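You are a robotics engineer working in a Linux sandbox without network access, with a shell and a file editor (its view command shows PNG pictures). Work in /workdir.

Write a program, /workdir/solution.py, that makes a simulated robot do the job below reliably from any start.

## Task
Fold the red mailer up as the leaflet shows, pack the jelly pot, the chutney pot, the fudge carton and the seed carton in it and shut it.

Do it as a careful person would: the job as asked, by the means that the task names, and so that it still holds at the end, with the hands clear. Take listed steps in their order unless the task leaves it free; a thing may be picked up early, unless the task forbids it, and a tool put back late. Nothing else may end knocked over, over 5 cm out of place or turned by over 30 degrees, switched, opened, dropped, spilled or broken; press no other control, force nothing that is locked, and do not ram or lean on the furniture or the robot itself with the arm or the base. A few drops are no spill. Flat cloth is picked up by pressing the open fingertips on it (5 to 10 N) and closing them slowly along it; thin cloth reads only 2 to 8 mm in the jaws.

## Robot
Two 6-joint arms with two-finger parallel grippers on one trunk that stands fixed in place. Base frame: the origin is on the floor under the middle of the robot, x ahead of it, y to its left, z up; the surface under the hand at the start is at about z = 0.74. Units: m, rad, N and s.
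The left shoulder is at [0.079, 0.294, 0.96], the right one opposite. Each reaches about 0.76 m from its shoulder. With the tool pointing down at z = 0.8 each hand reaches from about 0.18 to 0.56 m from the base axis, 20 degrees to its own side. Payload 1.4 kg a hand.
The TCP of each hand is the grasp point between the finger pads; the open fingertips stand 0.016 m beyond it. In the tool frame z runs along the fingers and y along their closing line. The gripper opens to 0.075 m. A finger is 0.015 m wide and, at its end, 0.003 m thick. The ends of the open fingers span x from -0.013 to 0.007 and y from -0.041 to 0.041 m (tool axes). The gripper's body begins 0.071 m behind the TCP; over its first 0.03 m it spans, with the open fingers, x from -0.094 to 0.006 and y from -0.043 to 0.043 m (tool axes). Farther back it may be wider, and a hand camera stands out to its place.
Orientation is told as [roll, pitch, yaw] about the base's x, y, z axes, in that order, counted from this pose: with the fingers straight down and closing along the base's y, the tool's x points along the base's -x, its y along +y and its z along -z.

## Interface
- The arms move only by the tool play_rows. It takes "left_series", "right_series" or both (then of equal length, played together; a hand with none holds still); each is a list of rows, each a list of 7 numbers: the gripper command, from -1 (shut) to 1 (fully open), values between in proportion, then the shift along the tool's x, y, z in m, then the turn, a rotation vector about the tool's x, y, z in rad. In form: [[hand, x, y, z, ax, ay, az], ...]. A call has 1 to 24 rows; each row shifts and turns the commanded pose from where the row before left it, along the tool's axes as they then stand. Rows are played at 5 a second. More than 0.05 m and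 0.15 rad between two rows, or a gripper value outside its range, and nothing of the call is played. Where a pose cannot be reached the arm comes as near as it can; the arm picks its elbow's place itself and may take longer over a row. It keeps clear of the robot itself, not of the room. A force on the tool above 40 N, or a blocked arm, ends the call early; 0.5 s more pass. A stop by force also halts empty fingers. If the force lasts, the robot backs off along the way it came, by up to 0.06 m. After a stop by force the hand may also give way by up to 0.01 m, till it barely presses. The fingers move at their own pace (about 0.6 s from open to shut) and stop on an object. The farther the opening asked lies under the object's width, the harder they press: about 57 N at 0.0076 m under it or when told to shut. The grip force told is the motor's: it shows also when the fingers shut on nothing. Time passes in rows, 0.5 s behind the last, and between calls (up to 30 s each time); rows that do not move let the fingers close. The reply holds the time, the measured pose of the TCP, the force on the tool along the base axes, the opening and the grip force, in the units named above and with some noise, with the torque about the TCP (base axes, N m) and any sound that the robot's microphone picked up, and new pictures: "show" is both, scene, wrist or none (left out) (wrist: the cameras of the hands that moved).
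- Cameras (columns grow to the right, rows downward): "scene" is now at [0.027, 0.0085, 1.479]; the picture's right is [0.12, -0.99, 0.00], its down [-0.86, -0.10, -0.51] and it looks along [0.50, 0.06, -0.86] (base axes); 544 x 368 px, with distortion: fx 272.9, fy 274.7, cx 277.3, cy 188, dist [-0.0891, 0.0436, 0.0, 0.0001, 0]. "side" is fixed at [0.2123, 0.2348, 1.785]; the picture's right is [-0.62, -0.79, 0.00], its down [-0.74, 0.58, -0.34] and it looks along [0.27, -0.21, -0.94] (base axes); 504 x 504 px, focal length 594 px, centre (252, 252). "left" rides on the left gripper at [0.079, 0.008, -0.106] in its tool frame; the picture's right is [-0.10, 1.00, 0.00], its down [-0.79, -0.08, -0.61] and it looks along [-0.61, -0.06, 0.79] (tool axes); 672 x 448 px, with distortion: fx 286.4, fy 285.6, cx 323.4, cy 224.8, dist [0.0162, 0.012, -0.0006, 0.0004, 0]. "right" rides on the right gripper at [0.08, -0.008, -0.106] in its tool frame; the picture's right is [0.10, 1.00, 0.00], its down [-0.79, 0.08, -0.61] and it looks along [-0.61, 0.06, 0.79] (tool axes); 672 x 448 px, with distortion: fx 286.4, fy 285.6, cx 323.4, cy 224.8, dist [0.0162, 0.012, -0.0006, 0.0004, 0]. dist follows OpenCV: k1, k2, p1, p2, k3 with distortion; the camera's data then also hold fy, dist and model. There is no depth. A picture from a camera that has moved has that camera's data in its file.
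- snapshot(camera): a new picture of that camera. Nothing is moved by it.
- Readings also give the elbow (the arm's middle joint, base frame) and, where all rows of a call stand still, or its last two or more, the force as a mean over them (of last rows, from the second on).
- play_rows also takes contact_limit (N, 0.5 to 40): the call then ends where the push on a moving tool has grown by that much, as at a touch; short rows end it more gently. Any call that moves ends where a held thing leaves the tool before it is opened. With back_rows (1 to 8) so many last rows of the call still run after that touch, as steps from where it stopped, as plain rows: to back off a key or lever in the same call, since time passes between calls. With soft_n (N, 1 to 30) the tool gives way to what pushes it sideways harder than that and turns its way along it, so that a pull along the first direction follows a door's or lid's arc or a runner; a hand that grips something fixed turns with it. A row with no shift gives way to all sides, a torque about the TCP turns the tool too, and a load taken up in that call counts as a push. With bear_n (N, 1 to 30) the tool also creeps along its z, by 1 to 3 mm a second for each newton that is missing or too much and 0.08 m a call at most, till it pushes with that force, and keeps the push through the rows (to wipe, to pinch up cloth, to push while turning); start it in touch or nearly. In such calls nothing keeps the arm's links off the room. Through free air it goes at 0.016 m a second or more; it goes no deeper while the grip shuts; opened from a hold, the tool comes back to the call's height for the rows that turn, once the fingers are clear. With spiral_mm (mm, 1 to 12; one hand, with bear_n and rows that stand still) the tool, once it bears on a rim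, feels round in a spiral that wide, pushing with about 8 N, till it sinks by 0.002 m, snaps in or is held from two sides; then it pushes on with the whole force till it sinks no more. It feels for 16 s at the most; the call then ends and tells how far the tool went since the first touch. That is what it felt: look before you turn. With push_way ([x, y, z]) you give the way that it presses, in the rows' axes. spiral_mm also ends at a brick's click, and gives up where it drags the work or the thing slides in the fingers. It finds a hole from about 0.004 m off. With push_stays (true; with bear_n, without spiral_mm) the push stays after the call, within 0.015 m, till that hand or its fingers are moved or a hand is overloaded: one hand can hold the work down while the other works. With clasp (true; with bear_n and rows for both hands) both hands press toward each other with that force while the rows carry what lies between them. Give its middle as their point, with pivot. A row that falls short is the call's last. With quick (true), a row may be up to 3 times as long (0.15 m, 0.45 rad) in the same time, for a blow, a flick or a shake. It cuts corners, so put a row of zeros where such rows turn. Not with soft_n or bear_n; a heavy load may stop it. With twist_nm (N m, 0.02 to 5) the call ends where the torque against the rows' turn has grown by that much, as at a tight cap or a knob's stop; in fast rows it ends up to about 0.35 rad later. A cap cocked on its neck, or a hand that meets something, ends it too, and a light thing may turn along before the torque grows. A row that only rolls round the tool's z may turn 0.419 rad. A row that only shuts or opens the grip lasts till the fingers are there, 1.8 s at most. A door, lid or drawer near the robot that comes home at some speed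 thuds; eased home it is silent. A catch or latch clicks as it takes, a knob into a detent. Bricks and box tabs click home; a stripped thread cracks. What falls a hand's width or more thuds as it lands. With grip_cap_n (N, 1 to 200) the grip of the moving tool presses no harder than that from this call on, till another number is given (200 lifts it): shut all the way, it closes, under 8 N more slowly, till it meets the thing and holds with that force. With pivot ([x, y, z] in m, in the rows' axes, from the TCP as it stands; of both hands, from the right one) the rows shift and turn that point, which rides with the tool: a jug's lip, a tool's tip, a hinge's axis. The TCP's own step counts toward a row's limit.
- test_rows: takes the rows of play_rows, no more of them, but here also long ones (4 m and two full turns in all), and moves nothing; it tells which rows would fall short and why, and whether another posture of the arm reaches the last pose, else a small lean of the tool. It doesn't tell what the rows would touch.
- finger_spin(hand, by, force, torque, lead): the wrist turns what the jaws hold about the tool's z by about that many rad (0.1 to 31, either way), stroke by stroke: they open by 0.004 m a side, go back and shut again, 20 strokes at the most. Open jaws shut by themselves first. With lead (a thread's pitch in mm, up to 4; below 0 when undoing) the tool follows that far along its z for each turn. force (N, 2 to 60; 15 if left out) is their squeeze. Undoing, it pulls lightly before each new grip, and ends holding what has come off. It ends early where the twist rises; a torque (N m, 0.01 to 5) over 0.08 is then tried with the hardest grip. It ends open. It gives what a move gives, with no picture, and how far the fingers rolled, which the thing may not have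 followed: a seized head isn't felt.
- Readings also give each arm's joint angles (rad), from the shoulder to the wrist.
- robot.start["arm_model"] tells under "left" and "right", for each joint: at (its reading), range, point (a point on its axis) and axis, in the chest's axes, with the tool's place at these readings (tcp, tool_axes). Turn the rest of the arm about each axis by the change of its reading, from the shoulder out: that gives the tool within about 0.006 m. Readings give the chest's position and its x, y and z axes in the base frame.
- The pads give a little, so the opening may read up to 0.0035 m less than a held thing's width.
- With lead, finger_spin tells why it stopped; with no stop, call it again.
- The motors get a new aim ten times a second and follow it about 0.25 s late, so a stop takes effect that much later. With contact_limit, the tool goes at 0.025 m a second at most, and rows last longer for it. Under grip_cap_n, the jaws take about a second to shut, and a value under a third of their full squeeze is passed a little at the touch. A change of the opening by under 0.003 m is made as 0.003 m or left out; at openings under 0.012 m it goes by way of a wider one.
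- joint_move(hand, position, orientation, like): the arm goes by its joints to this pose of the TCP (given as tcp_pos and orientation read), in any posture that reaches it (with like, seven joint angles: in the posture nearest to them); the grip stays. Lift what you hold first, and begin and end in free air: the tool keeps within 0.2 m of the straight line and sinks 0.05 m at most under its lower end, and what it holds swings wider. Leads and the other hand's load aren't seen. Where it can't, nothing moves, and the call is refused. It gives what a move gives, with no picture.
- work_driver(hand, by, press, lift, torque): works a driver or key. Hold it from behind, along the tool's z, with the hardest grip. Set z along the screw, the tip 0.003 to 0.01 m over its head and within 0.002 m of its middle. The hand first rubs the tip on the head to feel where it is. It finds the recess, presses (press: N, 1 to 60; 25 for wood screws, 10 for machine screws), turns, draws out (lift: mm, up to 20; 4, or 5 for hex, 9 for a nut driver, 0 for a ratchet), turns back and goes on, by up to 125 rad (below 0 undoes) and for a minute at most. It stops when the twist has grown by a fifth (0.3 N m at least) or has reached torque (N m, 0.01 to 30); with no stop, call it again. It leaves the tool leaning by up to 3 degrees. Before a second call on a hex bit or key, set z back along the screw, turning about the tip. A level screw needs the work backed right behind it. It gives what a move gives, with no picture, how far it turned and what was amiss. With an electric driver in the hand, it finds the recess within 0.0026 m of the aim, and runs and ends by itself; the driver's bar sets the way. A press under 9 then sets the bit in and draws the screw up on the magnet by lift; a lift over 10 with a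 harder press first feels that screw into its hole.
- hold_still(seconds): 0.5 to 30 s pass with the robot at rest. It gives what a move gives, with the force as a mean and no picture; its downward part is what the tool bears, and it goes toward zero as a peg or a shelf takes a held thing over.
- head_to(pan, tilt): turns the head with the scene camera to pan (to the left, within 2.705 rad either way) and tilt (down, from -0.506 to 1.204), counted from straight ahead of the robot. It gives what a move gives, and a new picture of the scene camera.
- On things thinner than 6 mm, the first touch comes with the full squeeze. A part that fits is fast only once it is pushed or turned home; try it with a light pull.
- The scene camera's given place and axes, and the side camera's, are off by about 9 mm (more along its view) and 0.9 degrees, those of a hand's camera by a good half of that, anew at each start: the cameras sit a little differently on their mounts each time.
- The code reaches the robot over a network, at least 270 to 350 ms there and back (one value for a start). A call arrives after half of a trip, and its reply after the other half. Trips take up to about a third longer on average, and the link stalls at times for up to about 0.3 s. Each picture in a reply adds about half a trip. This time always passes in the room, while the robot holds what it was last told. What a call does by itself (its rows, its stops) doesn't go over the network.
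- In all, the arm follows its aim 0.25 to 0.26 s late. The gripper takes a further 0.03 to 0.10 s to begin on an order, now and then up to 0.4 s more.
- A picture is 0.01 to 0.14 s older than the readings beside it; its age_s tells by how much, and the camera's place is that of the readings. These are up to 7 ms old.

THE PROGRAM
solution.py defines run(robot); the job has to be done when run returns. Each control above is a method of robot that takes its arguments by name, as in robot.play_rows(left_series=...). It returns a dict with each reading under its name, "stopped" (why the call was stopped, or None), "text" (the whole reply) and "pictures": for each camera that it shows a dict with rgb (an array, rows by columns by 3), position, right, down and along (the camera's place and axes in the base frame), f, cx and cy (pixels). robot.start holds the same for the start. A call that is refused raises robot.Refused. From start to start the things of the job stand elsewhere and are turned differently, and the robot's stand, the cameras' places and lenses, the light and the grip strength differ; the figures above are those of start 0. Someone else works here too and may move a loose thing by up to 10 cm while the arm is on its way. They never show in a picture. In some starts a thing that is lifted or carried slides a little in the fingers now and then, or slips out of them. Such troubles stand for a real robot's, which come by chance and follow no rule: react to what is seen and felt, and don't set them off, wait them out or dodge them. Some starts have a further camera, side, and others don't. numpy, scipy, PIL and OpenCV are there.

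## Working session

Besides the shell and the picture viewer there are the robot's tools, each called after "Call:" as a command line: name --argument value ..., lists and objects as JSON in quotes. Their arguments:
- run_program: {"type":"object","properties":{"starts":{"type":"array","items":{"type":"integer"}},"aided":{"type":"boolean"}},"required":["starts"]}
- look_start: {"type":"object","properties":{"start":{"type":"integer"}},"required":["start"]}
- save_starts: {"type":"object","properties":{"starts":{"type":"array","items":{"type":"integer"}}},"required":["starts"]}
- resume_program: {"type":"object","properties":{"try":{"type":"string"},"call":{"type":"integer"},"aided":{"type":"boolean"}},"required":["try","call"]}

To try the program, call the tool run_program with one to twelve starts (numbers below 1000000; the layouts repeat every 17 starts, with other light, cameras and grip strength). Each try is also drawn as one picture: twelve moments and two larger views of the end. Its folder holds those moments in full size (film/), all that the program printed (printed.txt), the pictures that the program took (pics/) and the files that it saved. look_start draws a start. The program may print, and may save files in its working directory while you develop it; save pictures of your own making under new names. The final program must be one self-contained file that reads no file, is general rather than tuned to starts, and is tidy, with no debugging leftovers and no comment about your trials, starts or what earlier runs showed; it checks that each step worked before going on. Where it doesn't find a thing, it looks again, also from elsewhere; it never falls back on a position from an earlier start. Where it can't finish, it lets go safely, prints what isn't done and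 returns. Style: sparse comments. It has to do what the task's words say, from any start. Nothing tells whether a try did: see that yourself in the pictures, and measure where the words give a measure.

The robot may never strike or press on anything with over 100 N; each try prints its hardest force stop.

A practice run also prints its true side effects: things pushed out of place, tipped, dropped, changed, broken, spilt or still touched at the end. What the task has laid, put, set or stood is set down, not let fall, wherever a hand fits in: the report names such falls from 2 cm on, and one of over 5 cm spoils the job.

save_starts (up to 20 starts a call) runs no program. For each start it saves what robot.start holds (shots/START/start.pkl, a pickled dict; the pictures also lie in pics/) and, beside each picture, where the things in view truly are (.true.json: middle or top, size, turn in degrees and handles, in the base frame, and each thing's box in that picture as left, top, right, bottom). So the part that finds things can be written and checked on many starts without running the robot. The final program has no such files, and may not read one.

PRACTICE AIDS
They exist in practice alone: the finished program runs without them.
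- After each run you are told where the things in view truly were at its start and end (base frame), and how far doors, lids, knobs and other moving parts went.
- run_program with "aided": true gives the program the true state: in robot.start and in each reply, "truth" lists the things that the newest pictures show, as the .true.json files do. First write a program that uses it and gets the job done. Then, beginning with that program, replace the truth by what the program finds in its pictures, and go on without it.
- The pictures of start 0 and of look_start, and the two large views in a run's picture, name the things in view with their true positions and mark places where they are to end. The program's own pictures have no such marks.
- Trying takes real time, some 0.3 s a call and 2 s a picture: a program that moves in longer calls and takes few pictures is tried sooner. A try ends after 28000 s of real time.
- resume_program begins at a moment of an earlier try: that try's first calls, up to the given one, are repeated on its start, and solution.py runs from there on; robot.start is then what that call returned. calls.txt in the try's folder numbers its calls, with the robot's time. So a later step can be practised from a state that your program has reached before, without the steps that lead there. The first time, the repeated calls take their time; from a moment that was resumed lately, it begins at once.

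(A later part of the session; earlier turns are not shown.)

Call:
run_program --starts '[201,202,210,211,212,213,214,215]' --aided true

```text
start 201: the program ran to its end; ended at 1557 s after 853 calls; force stops 0; side effects: none; picture: runs/070_start201/film.png
truly, at the start (base frame, m): red mailer middle [0.342, 0.012, 0.741], turned -85.0 degrees; jelly pot middle [0.488, 0.517, 0.756], turned -53.0 degrees; red mailer inside top [0.346, 0.012, 0.743], turned -85.0 degrees; chutney pot middle [0.26, 0.367, 0.756], turned 62.0 degrees; fudge carton middle [0.232, -0.222, 0.75], turned 9.0 degrees; seed carton middle [0.521, -0.237, 0.749], turned 57.0 degrees; red mailer front wall middle [0.254, 0.004, 0.741], turned to 0.0 degrees (shut 90.0, open 0.0); red mailer right front ear middle [0.266, -0.121, 0.741], turned to -0.0 degrees (shut 90.0, open 0.0); red mailer right outer wall middle [0.353, -0.12, 0.741], turned to -0.0 degrees (shut 90.0, open 0.0); red mailer right wall top middle [0.356, -0.153, 0.741], turned to 0.0 degrees (shut 90.0, open 0.0); red mailer left inner wall middle [0.325, 0.208, 0.741], turned to 0.0 degrees (shut 90.0, open 0.0); red mailer right inner wall middle [0.359, -0.184, 0.741], turned to 0.0 degrees (shut 90.0, open 0.0); red mailer left wall top middle [0.327, 0.176, 0.741], turned to 0.0 degrees (shut 90.0, open 0.0); red mailer left outer wall middle [0.33, 0.144, 0.741], turned to -0.0 degrees (shut 90.0, open 0.0); red mailer back wall middle [0.43, 0.019, 0.741], turned to -0.0 degrees (shut 90.0, open 0.0); red mailer right back ear middle [0.439, -0.106, 0.741], turned to 0.0 degrees (shut 90.0, open 0.0)
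truly, at the end (base frame, m): red mailer middle [0.421, 0.004, 0.741], turned -87.0 degrees; jelly pot middle [0.455, 0.04, 0.759], turned -76.0 degrees; chutney pot middle [0.406, 0.055, 0.759], turned 38.0 degrees; fudge carton middle [0.428, -0.044, 0.753], turned 2.0 degrees; seed carton middle [0.412, 0.012, 0.768], turned 3.0 degrees; dolly peg middle [0.281, -0.916, 0.748], turned -92.0 degrees
truly, parts that move: red mailer front wall turns from 90 (shut) to 0 (open) degrees: 0 at the start, 0 to 143.9 on the way, 89.4 at the end; red mailer right front ear turns from 90 (shut) to 0 (open) degrees: -0 at the start, -21.3 to 169.4 on the way, 89.5 at the end; red mailer right outer wall turns from 90 (shut) to 0 (open) degrees: -0 at the start, -0 to 90.1 on the way, 89.6 at the end; red mailer right wall top turns from 90 (shut) to 0 (open) degrees: 0 at the start, 0 to 98.2 on the way, 81.4 at the end; red mailer left inner wall turns from 90 (shut) to 0 (open) degrees: 0 at the start, 0 to 108.9 on the way, 91.6 at the end; red mailer right inner wall turns from 90 (shut) to 0 (open) degrees: 0 at the start, 0 to 107.3 on the way, 97.8 at the end; red mailer left wall top turns from 90 (shut) to 0 (open) degrees: 0 at the start, 0 to 98.9 on the way, 87.7 at the end; red mailer left outer wall turns from 90 (shut) to 0 (open) degrees: -0 at the start, -0 to 90.4 on the way, 89.5 at the end
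cal@1 room@58 drag@119 ends@138 ears@259 sideL@400 sideR@463 pack@518 flaps@712 shut@816 end@853 | again [614, 649, 680] wrong [] t 1557 real 2011 front=89 back=91 lid=92 tuck=88 fearR=90 bearR=90 outerR=90 topR=81 innerR=98 wingR=98 fearL=90 bearL=90 outerL=90 topL=88 innerL=92 wingL=96

start 202: the program ran to its end; ended at 1513 s after 799 calls; force stops 0; side effects: none; picture: runs/070_start202/film.png
truly, at the start (base frame, m): red mailer middle [0.394, -0.038, 0.741], turned -124.0 degrees; jelly pot middle [0.569, 0.276, 0.756], turned -89.0 degrees; red mailer inside top [0.398, -0.041, 0.743], turned -124.0 degrees; chutney pot middle [0.314, 0.293, 0.756], turned -172.0 degrees; fudge carton middle [0.368, -0.449, 0.75], turned 143.0 degrees; seed carton middle [0.373, -0.29, 0.749], turned -180.0 degrees; red mailer right inner wall middle [0.284, -0.201, 0.741], turned to 0.0 degrees (shut 90.0, open 0.0); red mailer right wall top middle [0.302, -0.175, 0.741], turned to 0.0 degrees (shut 90.0, open 0.0); red mailer right back ear middle [0.395, -0.191, 0.741], turned to 0.0 degrees (shut 90.0, open 0.0); red mailer right outer wall middle [0.32, -0.148, 0.741], turned to -0.0 degrees (shut 90.0, open 0.0); red mailer front wall middle [0.322, 0.011, 0.741], turned to 0.0 degrees (shut 90.0, open 0.0); red mailer left front ear middle [0.393, 0.115, 0.741], turned to -0.0 degrees (shut 90.0, open 0.0); red mailer right lid wing middle [0.476, -0.231, 0.741], turned to 0.0 degrees (shut 90.0, open 0.0); red mailer right front ear middle [0.252, -0.094, 0.741], turned to -0.0 degrees (shut 90.0, open 0.0); red mailer left outer wall middle [0.469, 0.071, 0.741], turned to -0.0 degrees (shut 90.0, open 0.0); red mailer left wall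 top middle [0.487, 0.098, 0.741], turned to 0.0 degrees (shut 90.0, open 0.0)
truly, at the end (base frame, m): red mailer middle [0.46, 0.013, 0.741], turned -68.0 degrees; jelly pot middle [0.468, 0.066, 0.759], turned -64.0 degrees; red mailer inside top [0.463, 0.015, 0.743], turned -68.0 degrees; chutney pot middle [0.416, 0.055, 0.759], turned -145.0 degrees; fudge carton middle [0.48, -0.037, 0.753], turned -157.0 degrees; seed carton middle [0.459, 0.012, 0.752], turned -158.0 degrees
truly, parts that move: red mailer right inner wall turns from 90 (shut) to 0 (open) degrees: 0 at the start, -0.1 to 108.7 on the way, 96.7 at the end; red mailer right wall top turns from 90 (shut) to 0 (open) degrees: 0 at the start, -0.3 to 98.8 on the way, 82.6 at the end; red mailer right back ear turns from 90 (shut) to 0 (open) degrees: 0 at the start, -6.2 to 149.9 on the way, 89.5 at the end; red mailer right outer wall turns from 90 (shut) to 0 (open) degrees: -0 at the start, -0 to 90.2 on the way, 89.6 at the end; red mailer front wall turns from 90 (shut) to 0 (open) degrees: 0 at the start, 0 to 142.7 on the way, 90.8 at the end; red mailer left front ear turns from 90 (shut) to 0 (open) degrees: -0 at the start, -18 to 169.2 on the way, 89.5 at the end; red mailer right lid wing turns from 90 (shut) to 0 (open) degrees: 0 at the start, 0 to 162.3 on the way, 95.6 at the end; red mailer right front ear turns from 90 (shut) to 0 (open) degrees: -0 at the start, -18 to 169.7 on the way, 89.5 at the end
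cal@1 room@58 drag@117 ends@136 ears@259 sideL@397 sideR@461 pack@514 flaps@620 shut@705 FAILED #799 Trouble('the mailer does not come into place') | again [774, 783, 792] wrong [177, 502, 506, 513] t 1512 real 1900 front=91 back=91 lid=54 tuck=56 fearR=90 bearR=90 outerR=90 topR=83 innerR=97 wingR=96 fearL=90 bearL=90 outerL=90 topL=92 innerL=88 wingL=100

start 210: the program ran to its end; ended at 1517 s after 794 calls; force stops 1, the hardest at 40 N; side effects: none; picture: runs/070_start210/film.png
truly, at the start (base frame, m): red mailer middle [0.374, -0.029, 0.741], turned -16.0 degrees; jelly pot middle [0.271, 0.426, 0.756], turned 10.0 degrees; red mailer inside top [0.376, -0.025, 0.743], turned -16.0 degrees; chutney pot middle [0.572, 0.205, 0.756], turned -62.0 degrees; fudge carton middle [0.546, -0.358, 0.75], turned -146.0 degrees; seed carton middle [0.356, -0.229, 0.749], turned 65.0 degrees; red mailer front wall middle [0.35, -0.113, 0.741], turned to 0.0 degrees (shut 90.0, open 0.0); red mailer left lid wing middle [0.314, 0.171, 0.741], turned to 0.0 degrees (shut 90.0, open 0.0); red mailer lid middle [0.423, 0.139, 0.741], turned to -0.0 degrees (shut 90.0, open 0.0); red mailer left front ear middle [0.229, -0.077, 0.741], turned to -0.0 degrees (shut 90.0, open 0.0); red mailer tuck flap middle [0.446, 0.218, 0.741], turned to -0.0 degrees (shut 90.0, open 0.0); red mailer left back ear middle [0.277, 0.089, 0.741], turned to 0.0 degrees (shut 90.0, open 0.0); red mailer back wall middle [0.399, 0.056, 0.741], turned to -0.0 degrees (shut 90.0, open 0.0); red mailer left outer wall middle [0.247, 0.008, 0.741], turned to -0.0 degrees (shut 90.0, open 0.0); red mailer right front ear middle [0.472, -0.147, 0.741], turned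 to -0.0 degrees (shut 90.0, open 0.0); red mailer left wall top middle [0.216, 0.017, 0.741], turned to -0.0 degrees (shut 90.0, open 0.0)
truly, at the end (base frame, m): red mailer middle [0.392, 0.001, 0.741], turned -85.0 degrees; jelly pot middle [0.418, 0.051, 0.759], turned -63.0 degrees; red mailer inside top [0.396, 0.001, 0.743], turned -85.0 degrees; chutney pot middle [0.36, 0.046, 0.759], turned -45.0 degrees; fudge carton middle [0.403, -0.05, 0.753], turned -176.0 degrees; seed carton middle [0.401, 0.002, 0.752], turned 4.0 degrees
truly, parts that move: red mailer front wall turns from 90 (shut) to 0 (open) degrees: 0 at the start, 0 to 144.9 on the way, 89.2 at the end; red mailer left lid wing turns from 90 (shut) to 0 (open) degrees: 0 at the start, 0 to 166.9 on the way, 96.6 at the end; red mailer lid turns from 90 (shut) to 0 (open) degrees: -0 at the start, -38.1 to 91.1 on the way, 91.1 at the end; red mailer left front ear turns from 90 (shut) to 0 (open) degrees: -0 at the start, -24 to 165.5 on the way, 89.5 at the end; red mailer tuck flap turns from 90 (shut) to 0 (open) degrees: -0 at the start, -2.4 to 132.8 on the way, 88.5 at the end; red mailer left back ear turns from 90 (shut) to 0 (open) degrees: 0 at the start, -8.3 to 152.6 on the way, 89.5 at the end; red mailer back wall turns from 90 (shut) to 0 (open) degrees: -0 at the start, -0 to 140 on the way, 91.2 at the end; red mailer left outer wall turns from 90 (shut) to 0 (open) degrees: -0 at the start, -0 to 90.4 on the way, 89.5 at the end
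cal@1 room@58 drag@116 ends@124 ears@244 sideL@383 sideR@494 pack@551 flaps@667 shut@757 end@794 | again [399] wrong [] t 1517 real 1892 front=89 back=91 lid=91 tuck=88 fearR=90 bearR=90 outerR=90 topR=82 innerR=97 wingR=96 fearL=90 bearL=90 outerL=90 topL=92 innerL=87 wingL=97

start 211: the program ran to its end; ended at 1380 s after 768 calls; force stops 1, the hardest at 40 N; side effects: none; picture: runs/070_start211/film.png
truly, at the start (base frame, m): red mailer middle [0.453, 0.082, 0.741], turned -34.0 degrees; jelly pot middle [0.418, 0.341, 0.756], turned 16.0 degrees; red mailer inside top [0.455, 0.086, 0.743], turned -34.0 degrees; chutney pot middle [0.311, 0.334, 0.756], turned 78.0 degrees; fudge carton middle [0.571, -0.339, 0.75], turned 98.0 degrees; seed carton middle [0.513, -0.135, 0.749], turned -3.0 degrees; red mailer left inner wall middle [0.291, 0.193, 0.741], turned to 0.0 degrees (shut 90.0, open 0.0); red mailer left wall top middle [0.317, 0.175, 0.741], turned to 0.0 degrees (shut 90.0, open 0.0); red mailer left outer wall middle [0.344, 0.157, 0.741], turned to -0.0 degrees (shut 90.0, open 0.0); red mailer left back ear middle [0.398, 0.225, 0.741], turned to 0.0 degrees (shut 90.0, open 0.0); red mailer left front ear middle [0.3, 0.082, 0.741], turned to -0.0 degrees (shut 90.0, open 0.0); red mailer left lid wing middle [0.458, 0.291, 0.741], turned to 0.0 degrees (shut 90.0, open 0.0); red mailer back wall middle [0.503, 0.155, 0.741], turned to -0.0 degrees (shut 90.0, open 0.0); red mailer lid middle [0.551, 0.226, 0.741], turned to -0.0 degrees (shut 90.0, open 0.0); red mailer front wall middle [0.404, 0.01, 0.741], turned to 0.0 degrees (shut 90.0, open 0.0); red mailer tuck flap middle [0.598, 0.295, 0.741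], turned to -0.0 degrees (shut 90.0, open 0.0)
truly, at the end (base frame, m): red mailer middle [0.413, 0.004, 0.741], turned -86.0 degrees; jelly pot middle [0.441, 0.054, 0.759], turned 13.0 degrees; red mailer inside top [0.417, 0.004, 0.743], turned -86.0 degrees; chutney pot middle [0.39, 0.052, 0.759], turned 58.0 degrees; fudge carton middle [0.421, -0.047, 0.753], turned -176.0 degrees; seed carton middle [0.418, 0.002, 0.752], turned 2.0 degrees
truly, parts that move: red mailer left inner wall turns from 90 (shut) to 0 (open) degrees: 0 at the start, 0 to 108.9 on the way, 94.3 at the end; red mailer left wall top turns from 90 (shut) to 0 (open) degrees: 0 at the start, 0 to 99 on the way, 85 at the end; red mailer left outer wall turns from 90 (shut) to 0 (open) degrees: -0 at the start, -0 to 90.4 on the way, 89.5 at the end; red mailer left back ear turns from 90 (shut) to 0 (open) degrees: 0 at the start, -6.7 to 150.3 on the way, 89.5 at the end; red mailer left front ear turns from 90 (shut) to 0 (open) degrees: -0 at the start, -28 to 167.3 on the way, 89.5 at the end; red mailer left lid wing turns from 90 (shut) to 0 (open) degrees: 0 at the start, 0 to 161.2 on the way, 94.5 at the end; red mailer back wall turns from 90 (shut) to 0 (open) degrees: -0 at the start, -0 to 139 on the way, 90.8 at the end; red mailer lid turns from 90 (shut) to 0 (open) degrees: -0 at the start, -37.1 to 91.5 on the way, 91.5 at the end
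cal@1 room@58 drag@139 ends@159 ears@280 sideL@414 sideR@476 pack@532 flaps@642 shut@728 end@768 | again [] wrong [228, 234, 238, 245, 262, 279, 286, 306, 336] t 1380 real 1728 front=89 back=91 lid=92 tuck=88 fearR=90 bearR=90 outerR=90 topR=84 innerR=95 wingR=99 fearL=90 bearL=90 outerL=90 topL=85 innerL=94 wingL=94

start 212: the program ran to its end; ended at 1379 s after 749 calls; force stops 0; side effects: none; picture: runs/070_start212/film.png
truly, at the start (base frame, m): red mailer middle [0.421, 0.074, 0.741], turned -48.0 degrees; jelly pot middle [0.365, 0.292, 0.756], turned -144.0 degrees; red mailer inside top [0.424, 0.077, 0.743], turned -48.0 degrees; chutney pot middle [0.322, 0.499, 0.756], turned 95.0 degrees; fudge carton middle [0.319, -0.263, 0.75], turned -34.0 degrees; seed carton middle [0.497, -0.318, 0.749], turned -112.0 degrees; red mailer left outer wall middle [0.333, 0.173, 0.741], turned to -0.0 degrees (shut 90.0, open 0.0); red mailer left wall top middle [0.312, 0.197, 0.741], turned to 0.0 degrees (shut 90.0, open 0.0); red mailer left back ear middle [0.402, 0.226, 0.741], turned to 0.0 degrees (shut 90.0, open 0.0); red mailer left inner wall middle [0.29, 0.221, 0.741], turned to 0.0 degrees (shut 90.0, open 0.0); red mailer left front ear middle [0.273, 0.111, 0.741], turned to -0.0 degrees (shut 90.0, open 0.0); red mailer front wall middle [0.356, 0.016, 0.741], turned to 0.0 degrees (shut 90.0, open 0.0); red mailer right front ear middle [0.44, -0.078, 0.741], turned to -0.0 degrees (shut 90.0, open 0.0); red mailer back wall middle [0.487, 0.133, 0.741], turned to -0.0 degrees (shut 90.0, open 0.0); red mailer left lid wing middle [0.477, 0.276, 0.741], turned to 0.0 degrees (shut 90.0, open 0.0); red mailer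 lid middle [0.552, 0.19, 0.741], turned to -0.0 degrees (shut 90.0, open 0.0)
truly, at the end (base frame, m): red mailer middle [0.411, -0.009, 0.741], turned -87.0 degrees; jelly pot middle [0.434, 0.039, 0.759], turned -141.0 degrees; chutney pot middle [0.39, 0.04, 0.759], turned 57.0 degrees; fudge carton middle [0.417, -0.061, 0.753], turned 2.0 degrees; seed carton middle [0.412, -0.013, 0.752], turned -178.0 degrees
truly, parts that move: red mailer left outer wall turns from 90 (shut) to 0 (open) degrees: -0 at the start, -0 to 90.4 on the way, 89.5 at the end; red mailer left wall top turns from 90 (shut) to 0 (open) degrees: 0 at the start, 0 to 98.8 on the way, 92.1 at the end; red mailer left back ear turns from 90 (shut) to 0 (open) degrees: 0 at the start, -6 to 150.8 on the way, 89.5 at the end; red mailer left inner wall turns from 90 (shut) to 0 (open) degrees: 0 at the start, 0 to 108.8 on the way, 87.2 at the end; red mailer left front ear turns from 90 (shut) to 0 (open) degrees: -0 at the start, -25.4 to 165.2 on the way, 89.5 at the end; red mailer front wall turns from 90 (shut) to 0 (open) degrees: 0 at the start, 0 to 145.4 on the way, 89.1 at the end; red mailer right front ear turns from 90 (shut) to 0 (open) degrees: -0 at the start, -25.4 to 167.9 on the way, 89.5 at the end; red mailer back wall turns from 90 (shut) to 0 (open) degrees: -0 at the start, -0 to 138.5 on the way, 91.3 at the end
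cal@1 room@58 drag@111 ends@125 ears@250 sideL@390 sideR@455 pack@514 flaps@628 shut@714 end@749 | again [] wrong [167, 356] t 1379 real 1820 front=89 back=91 lid=91 tuck=89 fearR=90 bearR=90 outerR=90 topR=86 innerR=93 wingR=96 fearL=90 bearL=90 outerL=90 topL=92 innerL=87 wingL=95

start 213: the program ran to its end; ended at 1375 s after 751 calls; force stops 0; side effects: none; picture: runs/070_start213/film.png
truly, at the start (base frame, m): red mailer middle [0.377, -0.114, 0.741], turned -80.0 degrees; jelly pot middle [0.328, 0.328, 0.756], turned -15.0 degrees; red mailer inside top [0.381, -0.114, 0.743], turned -80.0 degrees; chutney pot middle [0.538, 0.393, 0.756], turned 62.0 degrees; fudge carton middle [0.326, -0.467, 0.75], turned 87.0 degrees; seed carton middle [0.398, -0.538, 0.749], turned -38.0 degrees; red mailer right front ear middle [0.314, -0.253, 0.741], turned to -0.0 degrees (shut 90.0, open 0.0); red mailer right outer wall middle [0.4, -0.245, 0.741], turned to -0.0 degrees (shut 90.0, open 0.0); red mailer right wall top middle [0.406, -0.277, 0.741], turned to 0.0 degrees (shut 90.0, open 0.0); red mailer left front ear middle [0.27, -0.005, 0.741], turned to -0.0 degrees (shut 90.0, open 0.0); red mailer right inner wall middle [0.412, -0.308, 0.741], turned to 0.0 degrees (shut 90.0, open 0.0); red mailer left wall top middle [0.349, 0.048, 0.741], turned to 0.0 degrees (shut 90.0, open 0.0); red mailer left inner wall middle [0.343, 0.079, 0.741], turned to 0.0 degrees (shut 90.0, open 0.0); red mailer left outer wall middle [0.354, 0.016, 0.741], turned to -0.0 degrees (shut 90.0, open 0.0); red mailer right back ear middle [0.485, -0.223, 0.741], turned to 0.0 degrees (shut 90.0, open 0.0); red mailer front wall middle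 [0.291, -0.13, 0.741], turned to 0.0 degrees (shut 90.0, open 0.0)
truly, at the end (base frame, m): red mailer middle [0.402, 0.003, 0.741], turned -88.0 degrees; jelly pot middle [0.415, 0.06, 0.759], turned -22.0 degrees; red mailer inside top [0.406, 0.003, 0.743], turned -88.0 degrees; chutney pot middle [0.364, 0.047, 0.759], turned 53.0 degrees; fudge carton middle [0.407, -0.048, 0.753], turned -178.0 degrees; seed carton middle [0.399, 0.007, 0.752], turned 1.0 degrees
truly, parts that move: red mailer right front ear turns from 90 (shut) to 0 (open) degrees: -0 at the start, -28.5 to 165.2 on the way, 89.5 at the end; red mailer right outer wall turns from 90 (shut) to 0 (open) degrees: -0 at the start, -0 to 90 on the way, 89.5 at the end; red mailer right wall top turns from 90 (shut) to 0 (open) degrees: 0 at the start, 0 to 98.5 on the way, 88.9 at the end; red mailer left front ear turns from 90 (shut) to 0 (open) degrees: -0 at the start, -28.5 to 166.7 on the way, 89.5 at the end; red mailer right inner wall turns from 90 (shut) to 0 (open) degrees: 0 at the start, 0 to 108.9 on the way, 90.4 at the end; red mailer left wall top turns from 90 (shut) to 0 (open) degrees: 0 at the start, 0 to 98.6 on the way, 92 at the end; red mailer left inner wall turns from 90 (shut) to 0 (open) degrees: 0 at the start, 0 to 109.1 on the way, 87.3 at the end; red mailer left outer wall turns from 90 (shut) to 0 (open) degrees: -0 at the start, -0 to 90.4 on the way, 89.5 at the end
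cal@1 room@58 drag@94 ends@114 ears@236 sideL@376 sideR@464 pack@519 flaps@624 shut@712 end@751 | again [411, 740] wrong [411] t 1375 real 1813 front=89 back=91 lid=75 tuck=100 fearR=90 bearR=90 outerR=90 topR=89 innerR=90 wingR=95 fearL=90 bearL=90 outerL=90 topL=92 innerL=87 wingL=96

start 214: the program ran to its end; ended at 1403 s after 760 calls; force stops 0; side effects: none; picture: runs/070_start214/film.png
truly, at the start (base frame, m): red mailer middle [0.437, -0.013, 0.741], turned 50.0 degrees; jelly pot middle [0.406, 0.418, 0.756], turned 8.0 degrees; red mailer inside top [0.434, -0.01, 0.743], turned 50.0 degrees; chutney pot middle [0.604, 0.245, 0.756], turned -125.0 degrees; fudge carton middle [0.552, -0.2, 0.75], turned -102.0 degrees; seed carton middle [0.404, -0.371, 0.749], turned 85.0 degrees; red mailer left wall top middle [0.331, -0.14, 0.741], turned to 0.0 degrees (shut 90.0, open 0.0); red mailer left inner wall middle [0.311, -0.164, 0.741], turned to 0.0 degrees (shut 90.0, open 0.0); red mailer left outer wall middle [0.352, -0.115, 0.741], turned to -0.0 degrees (shut 90.0, open 0.0); red mailer left back ear middle [0.289, -0.054, 0.741], turned to 0.0 degrees (shut 90.0, open 0.0); red mailer left front ear middle [0.423, -0.165, 0.741], turned to -0.0 degrees (shut 90.0, open 0.0); red mailer left lid wing middle [0.229, 0.013, 0.741], turned to 0.0 degrees (shut 90.0, open 0.0); red mailer back wall middle [0.369, 0.044, 0.741], turned to -0.0 degrees (shut 90.0, open 0.0); red mailer front wall middle [0.504, -0.069, 0.741], turned to 0.0 degrees (shut 90.0, open 0.0); red mailer lid middle [0.303, 0.099, 0.741], turned to -0.0 degrees (shut 90.0, open 0.0); red mailer tuck flap middle [0.239, 0.152, 0.741], turned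 to -0.0 degrees (shut 90.0, open 0.0)
truly, at the end (base frame, m): red mailer middle [0.413, -0.001, 0.741], turned -86.0 degrees; jelly pot middle [0.437, 0.049, 0.759], turned -10.0 degrees; red mailer inside top [0.417, -0.001, 0.743], turned -86.0 degrees; chutney pot middle [0.389, 0.05, 0.759], turned -114.0 degrees; fudge carton middle [0.42, -0.052, 0.753], turned -177.0 degrees; seed carton middle [0.416, -0.002, 0.752], turned -178.0 degrees
truly, parts that move: red mailer left wall top turns from 90 (shut) to 0 (open) degrees: 0 at the start, 0 to 99.1 on the way, 84.1 at the end; red mailer left inner wall turns from 90 (shut) to 0 (open) degrees: 0 at the start, 0 to 109.1 on the way, 95.2 at the end; red mailer left outer wall turns from 90 (shut) to 0 (open) degrees: -0 at the start, -0 to 90.4 on the way, 89.5 at the end; red mailer left back ear turns from 90 (shut) to 0 (open) degrees: 0 at the start, -8 to 154.1 on the way, 89.5 at the end; red mailer left front ear turns from 90 (shut) to 0 (open) degrees: -0 at the start, -26.6 to 165.8 on the way, 89.5 at the end; red mailer left lid wing turns from 90 (shut) to 0 (open) degrees: 0 at the start, 0 to 168.4 on the way, 98.7 at the end; red mailer back wall turns from 90 (shut) to 0 (open) degrees: -0 at the start, -0 to 139.9 on the way, 91.2 at the end; red mailer front wall turns from 90 (shut) to 0 (open) degrees: 0 at the start, 0 to 145.9 on the way, 89.2 at the end
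cal@1 room@58 drag@130 ends@144 ears@263 sideL@404 sideR@470 pack@529 flaps@637 shut@723 end@760 | again [62] wrong [] t 1403 real 1757 front=89 back=91 lid=91 tuck=88 fearR=90 bearR=90 outerR=90 topR=88 innerR=91 wingR=95 fearL=90 bearL=90 outerL=90 topL=84 innerL=95 wingL=99

start 215: the program ran to its end; ended at 1526 s after 837 calls; force stops 0; side effects: none; picture: runs/070_start215/film.png
truly, at the start (base frame, m): red mailer middle [0.336, 0.114, 0.741], turned -88.0 degrees; jelly pot middle [0.248, 0.305, 0.756], turned -34.0 degrees; red mailer inside top [0.34, 0.114, 0.743], turned -88.0 degrees; chutney pot middle [0.571, 0.255, 0.756], turned -123.0 degrees; fudge carton middle [0.343, -0.198, 0.75], turned 40.0 degrees; seed carton middle [0.302, -0.301, 0.749], turned -172.0 degrees; red mailer right front ear middle [0.254, -0.015, 0.741], turned to -0.0 degrees (shut 90.0, open 0.0); red mailer right wall top middle [0.342, -0.05, 0.741], turned to 0.0 degrees (shut 90.0, open 0.0); red mailer right outer wall middle [0.341, -0.018, 0.741], turned to -0.0 degrees (shut 90.0, open 0.0); red mailer right inner wall middle [0.344, -0.082, 0.741], turned to 0.0 degrees (shut 90.0, open 0.0); red mailer left outer wall middle [0.331, 0.247, 0.741], turned to -0.0 degrees (shut 90.0, open 0.0); red mailer left wall top middle [0.33, 0.279, 0.741], turned to 0.0 degrees (shut 90.0, open 0.0); red mailer left back ear middle [0.418, 0.244, 0.741], turned to 0.0 degrees (shut 90.0, open 0.0); red mailer left front ear middle [0.244, 0.237, 0.741], turned to -0.0 degrees (shut 90.0, open 0.0); red mailer left inner wall middle [0.328, 0.311, 0.741], turned to 0.0 degrees (shut 90.0, open 0.0); red mailer front wall middle [0.248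, 0.111, 0.741], turned to 0.0 degrees (shut 90.0, open 0.0)
truly, at the end (base frame, m): red mailer middle [0.386, -0.009, 0.741], turned -82.0 degrees; jelly pot middle [0.406, 0.046, 0.759], turned -69.0 degrees; chutney pot middle [0.359, 0.038, 0.759], turned -104.0 degrees; fudge carton middle [0.395, -0.061, 0.753], turned 9.0 degrees; seed carton middle [0.385, -0.011, 0.752], turned -172.0 degrees
truly, parts that move: red mailer right front ear turns from 90 (shut) to 0 (open) degrees: -0 at the start, -27.9 to 164.2 on the way, 89.5 at the end; red mailer right wall top turns from 90 (shut) to 0 (open) degrees: 0 at the start, 0 to 99.2 on the way, 82.7 at the end; red mailer right outer wall turns from 90 (shut) to 0 (open) degrees: -0 at the start, -0 to 90.5 on the way, 89.6 at the end; red mailer right inner wall turns from 90 (shut) to 0 (open) degrees: 0 at the start, 0 to 109.1 on the way, 96.5 at the end; red mailer left outer wall turns from 90 (shut) to 0 (open) degrees: -0 at the start, -0 to 90.4 on the way, 89.6 at the end; red mailer left wall top turns from 90 (shut) to 0 (open) degrees: 0 at the start, 0 to 98.9 on the way, 83.1 at the end; red mailer left back ear turns from 90 (shut) to 0 (open) degrees: 0 at the start, -6.2 to 151.5 on the way, 89.5 at the end; red mailer left front ear turns from 90 (shut) to 0 (open) degrees: -0 at the start, -27.9 to 169.1 on the way, 89.5 at the end
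cal@1 room@58 drag@148 ends@178 ears@300 sideL@442 sideR@504 pack@605 flaps@695 shut@799 end@837 | again [81, 533] wrong [219, 223, 533] t 1526 real 1980 front=89 back=91 lid=91 tuck=88 fearR=90 bearR=90 outerR=90 topR=83 innerR=96 wingR=97 fearL=90 bearL=90 outerL=90 topL=83 innerL=96 wingL=96
```

```bash
cd /workdir; ./lg 070_start202 shut | cut -c1-230
```

```text
== shut@705
 look#712 d[1 1] y1.0 sh0.70 0s innerL=87+7 wingL=100-6 topL=92-6 
#715 fork -7 100 [25 23 173] r[21 49 175] F[0.9 0.3 -1 ] g52 | M[-1 -1 1] y-1 t0 | back=91 lid=-4 tuck=98 innerL=87
#716 fork -8 112 [26 23 162] r[22 49 164] F[0.6 0.6 -3.2] g52 | M[-1 -1 1] y-1 t0 | lid=-2 tuck=112
#717 fork 3 113 [26 21 160] r[22 39 162] F[0.9 0.2 -2 ] g35 | M[-1 -1 1] y-1 t0 | lid=1 tuck=114
#718 fork 4 117 [28 20 156] r[23 37 158] F[0 1.1 -5.6] g35 | M[-1 -1 1] y-1 t0 | lid=3 tuck=116
#719 fork 20 116 [27 -4 144] r[23 14 146] F[0.8 1 -3.8] g35 | M[-1 -1 1] y-1 t0 | lid=18
#720 fork 28 114 [26 -15 136] r[22 2 139] F[-1.4 1.2 -7.6] g35 | M[-1 -1 1] y-1 t0 | lid=25
#720 fork 28 114 [26 -15 136] r[22 2 139] F[-1.4 1.2 -7.6] g35 | M[-1 -1 1] y-1 t0 | 
 >>#721 ['stopped in row 1 (right hand): the held thing left the tool; the commanded pose is now the measured one']
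#722 fork 37 114 [26 -22 130] r[21 -7 133] F[-0.3 1.7 -5.7] g31 | M[-1 5 1] y1 t0 | lid=38 tuck=104
#723 fork 48 109 [26 -36 116] r[22 -21 120] F[0.2 0.4 -2.1] g31 | M[-1 5 1] y1 t0 | lid=49 tuck=96
#724 fork 55 108 [27 -42 105] r[23 -27 111] F[-0 1 -1.7] g31 | M[-1 5 1] y1 t0 | lid=56
#725 fork 61 110 [28 -46 93] r[24 -32 101] F[-0.2 1.7 -1.7] g31 | M[-1 6 1] y1 t0 | lid=62 tuck=94
#726 fork 64 121 [29 -42 83] r[24 -30 93] F[-0.5 0.8 -0.8] g31 | M[-3 14 1] y4 t0 | lid=67 tuck=89
#727 fork 68 126 [28 -40 73] r[24 -29 85] F[0.6 -1.1 1.3] g31 | M[-3 19 1] y5 t0 | lid=71
#728 fork 69 126 [28 -41 72] r[24 -30 84] F[0.8 -1.4 0.6] g31 | M[-3 19 1] y5 t0 | tuck=87
#728 fork 69 126 [28 -41 72] r[24 -30 84] F[0.8 -1.4 0.6] g31 | M[-3 19 1] y5 t0 | 
#729 over l[-54 -23 74] F[-1 -0.9 0.5] g0 r[26 -31 80] F[1.8 -3 3.3] g31 | M[-3 19 1] y5 t0 | lid=84 tuck=64
#730 out l[-54 -23 74] F[-1 -1 0.6] g0 r[71 -69 133] F[1.7 -3.1 3.3] g40 | M[-3 19 1] y5 t0 | 
#731 press 4 l[-54 -24 70] F[1 0.2 -3.5] g0 | M[-3 19 1] y5 t0 | front=91 lid=86 tuck=54
#732 press 5 l[-44 -11 69] F[-1.5 -1.3 -5 ] g0 | M[1 21 1] y5 t0 | tuck=48
#733 press 10 l[-45 -11 68] F[-1.4 -1.3 -8.9] g0 | M[1 21 1] y5 t0 | 
 look#739 d[1 -2] y0.3 sh0.70 2s innerL=87+7 wingL=100-6 
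 look#745 d[1 -1] y0.7 sh0.59 0s innerL=87+7 wingL=100-6 
#750 fork 45 100 [29 -52 100] r[25 -30 115] F[-2.1 3.2 -3.9] g55 | M[-2 12 1] y4 t0 | lid=57 tuck=73
#751 fork 38 117 [32 -37 97] r[28 -14 113] F[-2.3 3.4 -4.2] g55 | M[-4 24 1] y8 t0 | tuck=76
#752 fork 47 125 [32 -31 100] r[28 -17 112] F[-1.7 2.1 -3.5] g35 | M[-5 29 1] y9 t0 | lid=59 tuck=71
#753 fork 43 136 [33 -20 98] r[30 -7 110] F[-2.2 3.7 -4.6] g35 | M[-5 36 1] y12 t0 | tuck=73
#754 fork 46 135 [34 -23 95] r[30 -9 106] F[-1.7 2.3 -4.2] g35 | M[-5 36 1] y12 t0 | lid=62 tuck=70
#755 fork 56 128 [34 -34 87] r[30 -20 98] F[-1 1.2 -3.2] g35 | M[-5 36 1] y12 t0 | lid=68
#755 fork 56 128 [34 -34 87] r[30 -20 98] F[-1 1.2 -3.2] g35 | M[-5 36 1] y12 t0 | 
#755 fork 56 128 [34 -34 87] r[30 -20 98] F[-1 1.2 -3.2] g35 | M[-5 36 1] y12 t0 | 
#756 fork 67 123 [41 -42 75] r[37 -28 86] F[-1.2 2.2 -3.7] g35 | M[-5 36 1] y12 t0 | lid=72
#757 fork 67 124 [41 -41 72] r[37 -27 84] F[-2 3.7 -4.9] g35 | M[-5 36 1] y12 t0 | 
#758 fork 69 125 [41 -40 68] r[38 -28 81] F[-2.2 4.1 -4.6] g35 | M[-5 37 1] y12 t0 | 
#759 fork 72 126 [41 -40 63] r[38 -28 76] F[-2.4 4.2 -5 ] g35 | M[-5 37 1] y12 t0 | lid=74
#760 fork 77 123 [43 -42 55] r[39 -31 69] F[-2.6 4.6 -5.3] g35 | M[-5 37 1] y12 t0 | 
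#761 fork 77 123 [43 -42 55] r[39 -31 69] F[-2.5 4.4 -5.3] g35 | M[-5 37 1] y12 t0 | 
#761 fork 77 123 [43 -42 55] r[39 -31 69] F[-2.5 4.4 -5.3] g35 | M[-5 37 1] y12 t0 | 
#762 over l[-56 -27 73] F[-0.7 -0.4 0 ] g0 r[39 -31 69] F[-2.6 4.6 -5.5] g35 | M[-5 37 1] y12 t0 | lid=85 tuck=60
#763 out l[-56 -27 73] F[-0.7 -0.4 -0 ] g0 r[80 -76 124] F[-3 6.1 -6.2] g40 | M[-5 37 1] y12 t0 | 
#764 press 4 l[-55 -26 70] F[2.6 1.5 -5.9] g0 | M[-5 37 1] y12 t0 | tuck=49
#765 press 5 l[-44 -13 70] F[-0.9 -0.7 -5.5] g0 | M[0 41 1] y13 t0 | tuck=48
#766 press 10 l[-46 -12 68] F[-0.6 -0.9 -9.9] g0 | M[0 41 1] y13 t0 | 
 look#772 d[0 -1] y0.1 sh0.73 12s innerL=88+6 
Trying again: the left hand finds no free way
 at turn:1655 pinch:1606 approach:1059 travel:998
 look#781 d[-1 0] y-0.6 sh0.85 0s 
Trying again: the left hand finds no free way
 at turn:1655 pinch:1606 approach:1059 travel:998
 look#790 d[-1 0] y-0.5 sh0.85 0s 
Trying again: the left hand finds no free way
 at turn:1655 pinch:1606 approach:1059 travel:998
 look#799 d[-1 -0] y-0.5 sh0.85 0s 
Traceback (most recent call last):
 File "solution.py", line 2160, in stages
 f()
 ~^^
 File "solution.py", line 2055, in shut_lid
 self.until(lambda: self.box.ang['lid'] > 84, self.shut, 'the lid does not stay shut',
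 ~~~~~~~~~~^^^^^^^^^^^^^^^^^^^^^^^^^^^^^^^^^^^^^^^^^^^^^^^^^^^^^^^^^^^^^^^^^^^^^^^^^^^
 File "solution.py", line 1033, in until
 act()
 ~~~^^
 File "solution.py", line 2030, in shut
 self.keep_in_place()
 ~~~~~~~~~~~~~~~~~~^^
 File "solution.py", line 1675, in keep_in_place
 self.face_robot(.03)
 ~~~~~~~~~~~~~~~^^^^^
 File "solution.py", line 1670, in face_robot
 self.until(lambda: np.linalg.norm((self.box.o - HOME)[:2] * (1, .6)) < within and abs(wrap(self.box.yaw + 90, 180)) < 400 * within,
 ~~~~~~~~~~^^^^^^^^^^^^^^^^^^^^^^^^^^^^^^^^^^^^^^^^^^^^^^^^^^^^^^^^^^^^^^^^^^^^^^^^^^^^^^^^^^^^^^^^^^^^^^^^^^^^^^^^^^^^^^^^^^^^^^^^^
 File "solution.py", line 1041, in until
 raise Trouble(failure)
<run_path>.Trouble: the mailer does not come into place

cal@1 room@58 drag@117 ends@136 ears@259 sideL@397 sideR@461 pack@514 flaps@620 shut@705 FAILED #799 Trouble('the mailer does not come into place') | again [774, 783, 792] wrong [177, 502, 506, 513] t 1512 real
```

```bash
cd /workdir && ./lg 070_start213 shut | cut -c1-230;  ./lg 070_start212 shut | cut -c1-230
```

```text
== shut@712
 look#719 d[3 1] y0.3 sh0.67 0s innerL=87+7 topL=92-6 
#722 fork -7 100 [25 24 173] r[21 50 175] F[0.2 0.6 -2.1] g52 | M[-3 -1 1] | back=91 lid=-4 tuck=98
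#723 fork -6 114 [26 20 158] r[21 46 160] F[1.6 0.4 -0.9] g52 | M[-3 -1 1] | lid=1 tuck=116
#724 fork 3 115 [26 21 158] r[21 39 161] F[0.9 0.2 -1.8] g36 | M[-3 -1 1] | 
#725 fork 6 116 [26 16 155] r[22 34 157] F[0.4 1.4 -5.3] g36 | M[-3 -1 1] | lid=4
#726 fork 19 115 [26 -4 145] r[22 14 147] F[0.5 1.2 -4.5] g35 | M[-3 -1 1] | lid=18
#727 fork 28 113 [25 -16 136] r[21 2 139] F[-1 1.1 -7.1] g36 | M[-3 -1 1] | lid=25
#727 fork 28 113 [25 -16 136] r[21 2 139] F[-1 1.1 -7.1] g36 | M[-3 -1 1] | 
 >>#728 ['stopped in row 1 (right hand): the held thing left the tool; the commanded pose is now the measured one']
#729 fork 33 123 [25 -15 131] r[21 0 134] F[0.1 0.7 -4.6] g30 | M[-3 0 1] | lid=30 tuck=126 wingR=95
#730 fork 43 123 [25 -26 117] r[20 -12 122] F[0.5 -0.2 -1.9] g30 | M[-3 0 1] | lid=40 tuck=127
#731 fork 50 123 [25 -32 107] r[21 -19 114] F[-0.4 0.7 -2.8] g30 | M[-3 0 1] | lid=47
#732 fork 58 122 [25 -38 94] r[21 -26 103] F[-0.8 1.5 -3.1] g30 | M[-3 0 1] | lid=55
#733 fork 64 120 [26 -42 83] r[21 -31 93] F[-1.5 3 -4.5] g30 | M[-3 0 1] | lid=62
#734 fork 72 125 [27 -42 67] r[22 -32 79] F[0.7 -0.2 -0.8] g30 | M[-3 3 1] y1 t0 | lid=71 tuck=124
#735 fork 72 124 [26 -43 67] r[22 -33 79] F[-0.7 1.9 -3.5] g30 | M[-3 3 1] y1 t0 | 
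#735 fork 72 124 [26 -43 67] r[22 -33 79] F[-0.7 1.9 -3.5] g30 | M[-3 3 1] y1 t0 | 
#736 over l[-46 -12 84] F[-2.6 -2.4 -0.3] g0 r[24 -36 75] F[-0.5 1.6 -2.4] g30 | M[-2 4 1] y1 t0 | lid=76 tuck=117
#737 out l[-46 -11 84] F[-2.5 -2.4 -0.7] g0 r[68 -79 126] F[-0.9 1.6 -1.5] g40 | M[-2 4 1] y1 t0 | tuck=100
#738 press 4 l[-42 -2 82] F[-2.6 -2.9 -2.8] g0 | M[-2 4 1] y1 t0 | 
#739 press 5 l[-39 5 79] F[-2.9 -3.5 -4.4] g0 | M[-2 4 1] y1 t0 | 
 >>#740 ['stopped in row 4 (left hand): the arm was blocked (hand on something outside); the commanded pose is now the measured one']
Trying again: stopped in row 4 (left hand): the arm was blocked (hand on something outside)
 at shut:2041 move:791 play:773
 look#748 d[2 0] y0.4 sh0.85 1s 
== end@751
cal@1 room@58 drag@94 ends@114 ears@236 sideL@376 sideR@464 pack@519 flaps@624 shut@712 end@751 | again [411, 740] wrong [411] t 1375 real 1813 front=89 back=91 lid=75 tuck=100 fearR=90 bearR=90 outerR=90 topR=
== shut@714
 look#721 d[1 1] y0.5 sh0.69 0s innerL=87+7 topL=92-6 
#724 fork -10 99 [24 29 175] r[20 55 178] F[0.5 -0.4 -1.1] g52 |  back=91 lid=-7 tuck=96
#725 fork -10 112 [25 27 163] r[21 53 166] F[0.5 -0.1 -2.4] g52 |  lid=-5 tuck=113
#726 fork -1 114 [25 28 161] r[21 45 164] F[0 -0.2 -3.3] g35 |  tuck=116
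#727 fork 0 123 [27 25 154] r[23 43 156] F[-0.1 0.2 -4.7] g35 |  lid=-3 tuck=124
#728 fork 9 130 [28 13 141] r[24 30 144] F[-0.7 -0.4 -5.5] g36 |  lid=4 tuck=133
#729 fork 23 129 [28 -6 130] r[24 12 134] F[-0.7 -0.7 -4.7] g36 |  lid=18
#729 fork 23 129 [28 -6 130] r[24 12 134] F[-0.7 -0.7 -4.7] g36 |  
#729 fork 23 129 [28 -6 130] r[24 12 134] F[-0.7 -0.7 -4.7] g36 |  
#730 fork 33 128 [28 -16 120] r[24 0 126] F[-1.1 0.3 -4.7] g36 |  lid=28
#731 fork 41 127 [28 -25 107] r[24 -9 117] F[-2.2 2.3 -6.9] g36 |  lid=36
#732 fork 51 128 [29 -31 91] r[25 -18 103] F[-1.8 2.4 -5.7] g36 |  lid=47 tuck=134
#733 fork 64 128 [30 -36 72] r[26 -24 86] F[-0.3 0.2 -2.6] g36 |  lid=60
#734 fork 74 129 [30 -36 55] r[26 -27 70] F[1.2 -1.7 -0.7] g36 |  lid=72
#735 fork 74 129 [30 -36 55] r[26 -27 70] F[0.5 -0.6 -1.6] g36 |  
#735 fork 74 129 [30 -36 55] r[26 -27 70] F[0.5 -0.6 -1.6] g36 |  
#736 over l[-50 -13 84] F[0.1 -0.7 -3.7] g0 r[27 -27 68] F[1.2 -1.9 -0 ] g35 |  lid=75
#737 out l[-48 -11 84] F[-0.5 -1.1 -3.6] g0 r[71 -77 112] F[-0.2 0 -1 ] g40 | M[4 -5 1] y4 t0 | lid=72 tuck=102
#738 press 4 l[-53 -19 68] F[0.4 -0.3 -4.1] g0 | M[4 -5 1] y4 t0 | lid=87 tuck=92
#739 press 5 l[-53 -19 62] F[1.8 0.7 -6.8] g0 | M[4 -5 1] y4 t0 | lid=91 tuck=89
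#740 press 10 l[-54 -20 61] F[1.7 0.6 -11.4] g0 | M[4 -5 1] y4 t0 | 
 look#746 d[1 -1] y0.1 sh0.66 2s innerL=87+7 topL=92-6 
== end@749
cal@1 room@58 drag@111 ends@125 ears@250 sideL@390 sideR@455 pack@514 flaps@628 shut@714 end@749 | again [] wrong [167, 356] t 1379 real 1820 front=89 back=91 lid=91 tuck=89 fearR=90 bearR=90 outerR=90 topR=86 
```

```bash
cd /workdir && ./lg 070_start213 pack flaps | cut -c1-230;  ./lg 070_start201 pack flaps | cut -c1-230
```

```text
== pack@519
 look#528 d[1 1] y-0.7 sh0.74 0s innerL=86+8 topL=93-7 
#531 pinch l[1 -59 28] F[0.4 0.1 -1.7] g2 |  front=90 topL=93
#532 turned l[0 -61 28] F[0.3 0.3 -1.5] g2 | M[-2 -2 2] | 
 look#537 d[1 -1] y0.2 sh0.72 0s 
jelly pot miss 0.13113073 [0.003 0.004 0 ] 0 62.09259132873433 35
jelly pot miss 0.17499554 [0.003 0.001 0 ] 0 62.09259132873433 35
#548 at good [0.534 1.629 0.68 ] l[-456 -99 11] F[0.7 -0.4 1 ] g72 |  
#549 gripped l[-455 -99 10] F[0.6 -0.4 0.5] g43 |  
 look#551 d[1 -1] y0.2 sh0.72 0s innerL=86+8 topL=93-7 
#553 down -1 l[-48 29 11] F[0.1 -0.3 0.7] g43 |  
jelly pot packed 70 [-0.049 0.017] [-0.05 0.017 0.019]
chutney pot miss 0.09826028 [0.003 0 0 ] 0 24.213646947295665 22
chutney pot miss 0.10284951 [0.001 0 0 ] 0 24.213646947295665 22
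#567 at good [1.942 0.529 2.541] l[-451 3 13] F[-0.2 0 -0.9] g72 | M[-3 -1 1] y-1 t0 | 
#568 gripped l[-451 2 11] F[-0.1 -0.1 -0.1] g43 | M[-3 -1 1] y-1 t0 | 
 look#570 d[1 0] y0.4 sh0.73 0s topL=93-7 innerL=86+8 
#574 down 4 l[-41 -24 15] F[-0.2 0.9 -2.9] g43 |  
chutney pot packed 89 [-0.039 -0.027] [-0.04 -0.032 0.019]
fudge carton miss 0.08534348 [-0.003 -0.003 0 ] 0 268 28
fudge carton miss 0.09835303 [0 0.001 0 ] 0 268 28
#589 at good [-2.597 1.336 -0.313] r[470 -65 5] F[0.2 0.3 -0.2] g62 |  
#590 gripped r[471 -64 5] F[-0 0 0.5] g34 |  
 look#592 d[1 -0] y0.3 sh0.75 0s 
#596 down 5 r[51 6 11] F[-0.3 0.6 -2.1] g34 |  
fudge carton packed 275 [0.051 0.002] [0.05 0.006 0.013]
seed carton miss 0.18053335 [-0.001 -0.002 0 ] -3 324 28
seed carton miss 0.1869531 [0 0 0] 2 321 28
#610 at good [1.618 -1.736 1.704] r[544 16 6] F[0.3 0.3 -1.2] g66 |  
#611 gripped r[544 16 5] F[-0.2 -0.3 0.1] g38 |  
 look#613 d[1 -0] y0.2 sh0.75 0s 
#618 down 10 r[-3 9 15] F[-0.3 0.5 -3.3] g38 |  
seed carton packed 219 [-0.001 0.002] [-0.004 0 0.012]
== flaps@624
== pack@518
jelly pot miss 0.12435776 [-0.003 -0.004 0 ] 0 26.61795585226713 35
jelly pot miss 0.109234124 [0.003 0 0 ] 0 26.61795585226713 35
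#534 at good [-2.851 -0.282 -2.711] l[-513 123 8] F[0.5 -1.3 2.5] g72 | M[10 27 1] y3 t0 | front=90 lid=-16
#535 gripped l[-514 122 6] F[1.2 -2.5 4.6] g43 | M[10 27 1] y3 t0 | 
 look#537 d[0 1] y-0.4 sh0.77 0s 
#542 down 9 l[-37 34 21] F[0.2 2.1 -4.7] g43 |  
jelly pot packed 56 [-0.03 0.035] [-0.032 0.032 0.019]
chutney pot miss 0.11129889 [0.001 0.003 0 ] 0 44.07275290414439 22
chutney pot miss 0.10900918 [0 -0.001 0 ] 0 44.07275290414439 22
#558 at good [-2.711 -3.306 -2.417] l[-470 -53 8] F[-0.3 0.2 0.5] g72 |  
#559 gripped l[-469 -54 6] F[-0.2 -0.6 3.3] g43 |  
 look#561 d[1 3] y-0.3 sh0.78 0s 
#564 down -0 l[-46 -20 11] F[-0 0.2 -0.2] g43 | M[-1 -3 1] | 
chutney pot packed 143 [-0.043 -0.015] [-0.045 -0.016 0.019]
fudge carton miss 0.06590569 [-0.003 -0.005 0 ] -2 298 28
fudge carton miss 0.07563901 [0.001 -0.001 0 ] 2 296 28
#577 at good [-2.021 -0.923 1.422] r[478 -189 6] F[-1.1 -1 3.6] g62 | M[-1 -3 1] | 
#578 gripped r[480 -192 6] F[-1.2 -0.1 2.6] g34 | M[-1 -3 1] | 
 look#580 d[0 4] y-0.4 sh0.79 0s 
#584 down 10 r[48 8 17] F[-0.2 2.1 -5 ] g34 | M[0 -4 1] | 
fudge carton packed 217 [0.049 0.006] [0.048 0.003 0.013]
seed carton miss 0.1786083 [-0.001 -0.004 0 ] 0 336 28
seed carton miss 0.19440871 [0 0.001 0 ] 0 336 28
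#597 at good [0.551 0.09 1.481] r[432 -81 6] F[0.8 1.5 -3.4] g66 | M[0 -4 1] | 
#598 gripped r[433 -81 5] F[-0.1 0.4 -0.8] g38 | M[0 -4 1] | 
 look#600 d[0 3] y-0.3 sh0.78 0s 
#603 down 30 r[-5 15 35] F[-1.2 4.5 -10.9] g38 | M[0 -3 1] | 
#607 down 30 r[-9 11 35] F[-1.4 5 -11.3] g38 | M[0 -3 1] | 
#612 down 4 r[435 -81 6] F[0.4 1 -2.9] g38 | M[0 -3 1] | 
Trying again: the seed carton does not go down
 at <lambda>:1894 pack:1884 carry:1240 set_down:1229
 look#621 d[0 3] y-0.5 sh0.81 0s 
seed carton miss 0.17891553 [-0.003 -0.003 0 ] 1 337 28
seed carton miss 0.1930632 [0 0 0] 0 338 28
#632 at good [-0.271 -0.841 1.071] r[435 -80 5] F[0.3 0.7 -1.6] g66 | M[0 -3 1] y1 t0 | 
#633 gripped r[436 -80 5] F[0 0.7 -1.3] g38 | M[0 -3 1] y1 t0 | 
 look#635 d[0 4] y-0.5 sh0.80 0s 
#639 down 30 r[-4 14 35] F[-1.2 4 -9.9] g38 | M[0 -4 1] | 
#643 down 28 r[-9 10 34] F[-1.2 4.4 -9.9] g38 | M[0 -4 1] | 
#647 down 2 r[435 -82 4] F[1 2.3 -5 ] g38 | M[0 -4 1] | 
Trying again: the seed carton does not go down
 at <lambda>:1894 pack:1884 carry:1240 set_down:1229
 look#656 d[0 4] y-0.6 sh0.80 0s 
seed carton miss 0.17368355 [-0.003 -0.003 0 ] 0 339 28
seed carton miss 0.18946436 [0.001 0 0 ] 0 339 28
#665 at good [-2.413 -0.255 1.037] r[435 -84 5] F[0.1 0.4 -0.5] g66 | M[0 -4 1] y1 t0 | 
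#666 gripped r[435 -84 5] F[-0.2 0.3 -0 ] g38 | M[0 -4 1] y1 t0 | 
 look#668 d[0 4] y-0.4 sh0.79 0s 
#671 down 30 r[-3 15 35] F[-1.8 5.3 -12.4] g38 | M[0 -4 1] | 
#674 down 30 r[-9 11 35] F[-1.2 5 -11.1] g38 | M[0 -3 1] | 
#678 down 3 r[434 -84 5] F[0.5 1.4 -3 ] g38 | M[0 -3 1] | 
Trying again: the seed carton does not go down
 at <lambda>:1894 pack:1884 carry:1240 set_down:1229
 look#687 d[0 2] y-0.5 sh0.80 0s 
seed carton miss 0.16981271 [-0.003 -0.003 0 ] 2 339 28
seed carton miss 0.19332507 [0 0 0] 0 341 28
#695 at good [0.713 -1.562 1.037] r[437 -82 5] F[0.3 0.8 -2 ] g66 | M[0 -2 1] | 
#696 gripped r[438 -80 5] F[-0.4 -0.1 -0 ] g38 | M[0 -2 1] | 
 look#698 d[0 3] y-0.5 sh0.82 0s 
#702 down 28 r[-3 9 33] F[-1.1 4 -9.1] g38 | M[0 -3 1] | 
#706 down 24 r[-12 14 29] F[-0.3 1.7 -6.1] g38 | M[-7 7 1] y-1 t0 | 
seed carton packed 79 [-0.007 0.001] [-0.015 0.003 0.029]
== flaps@712
```

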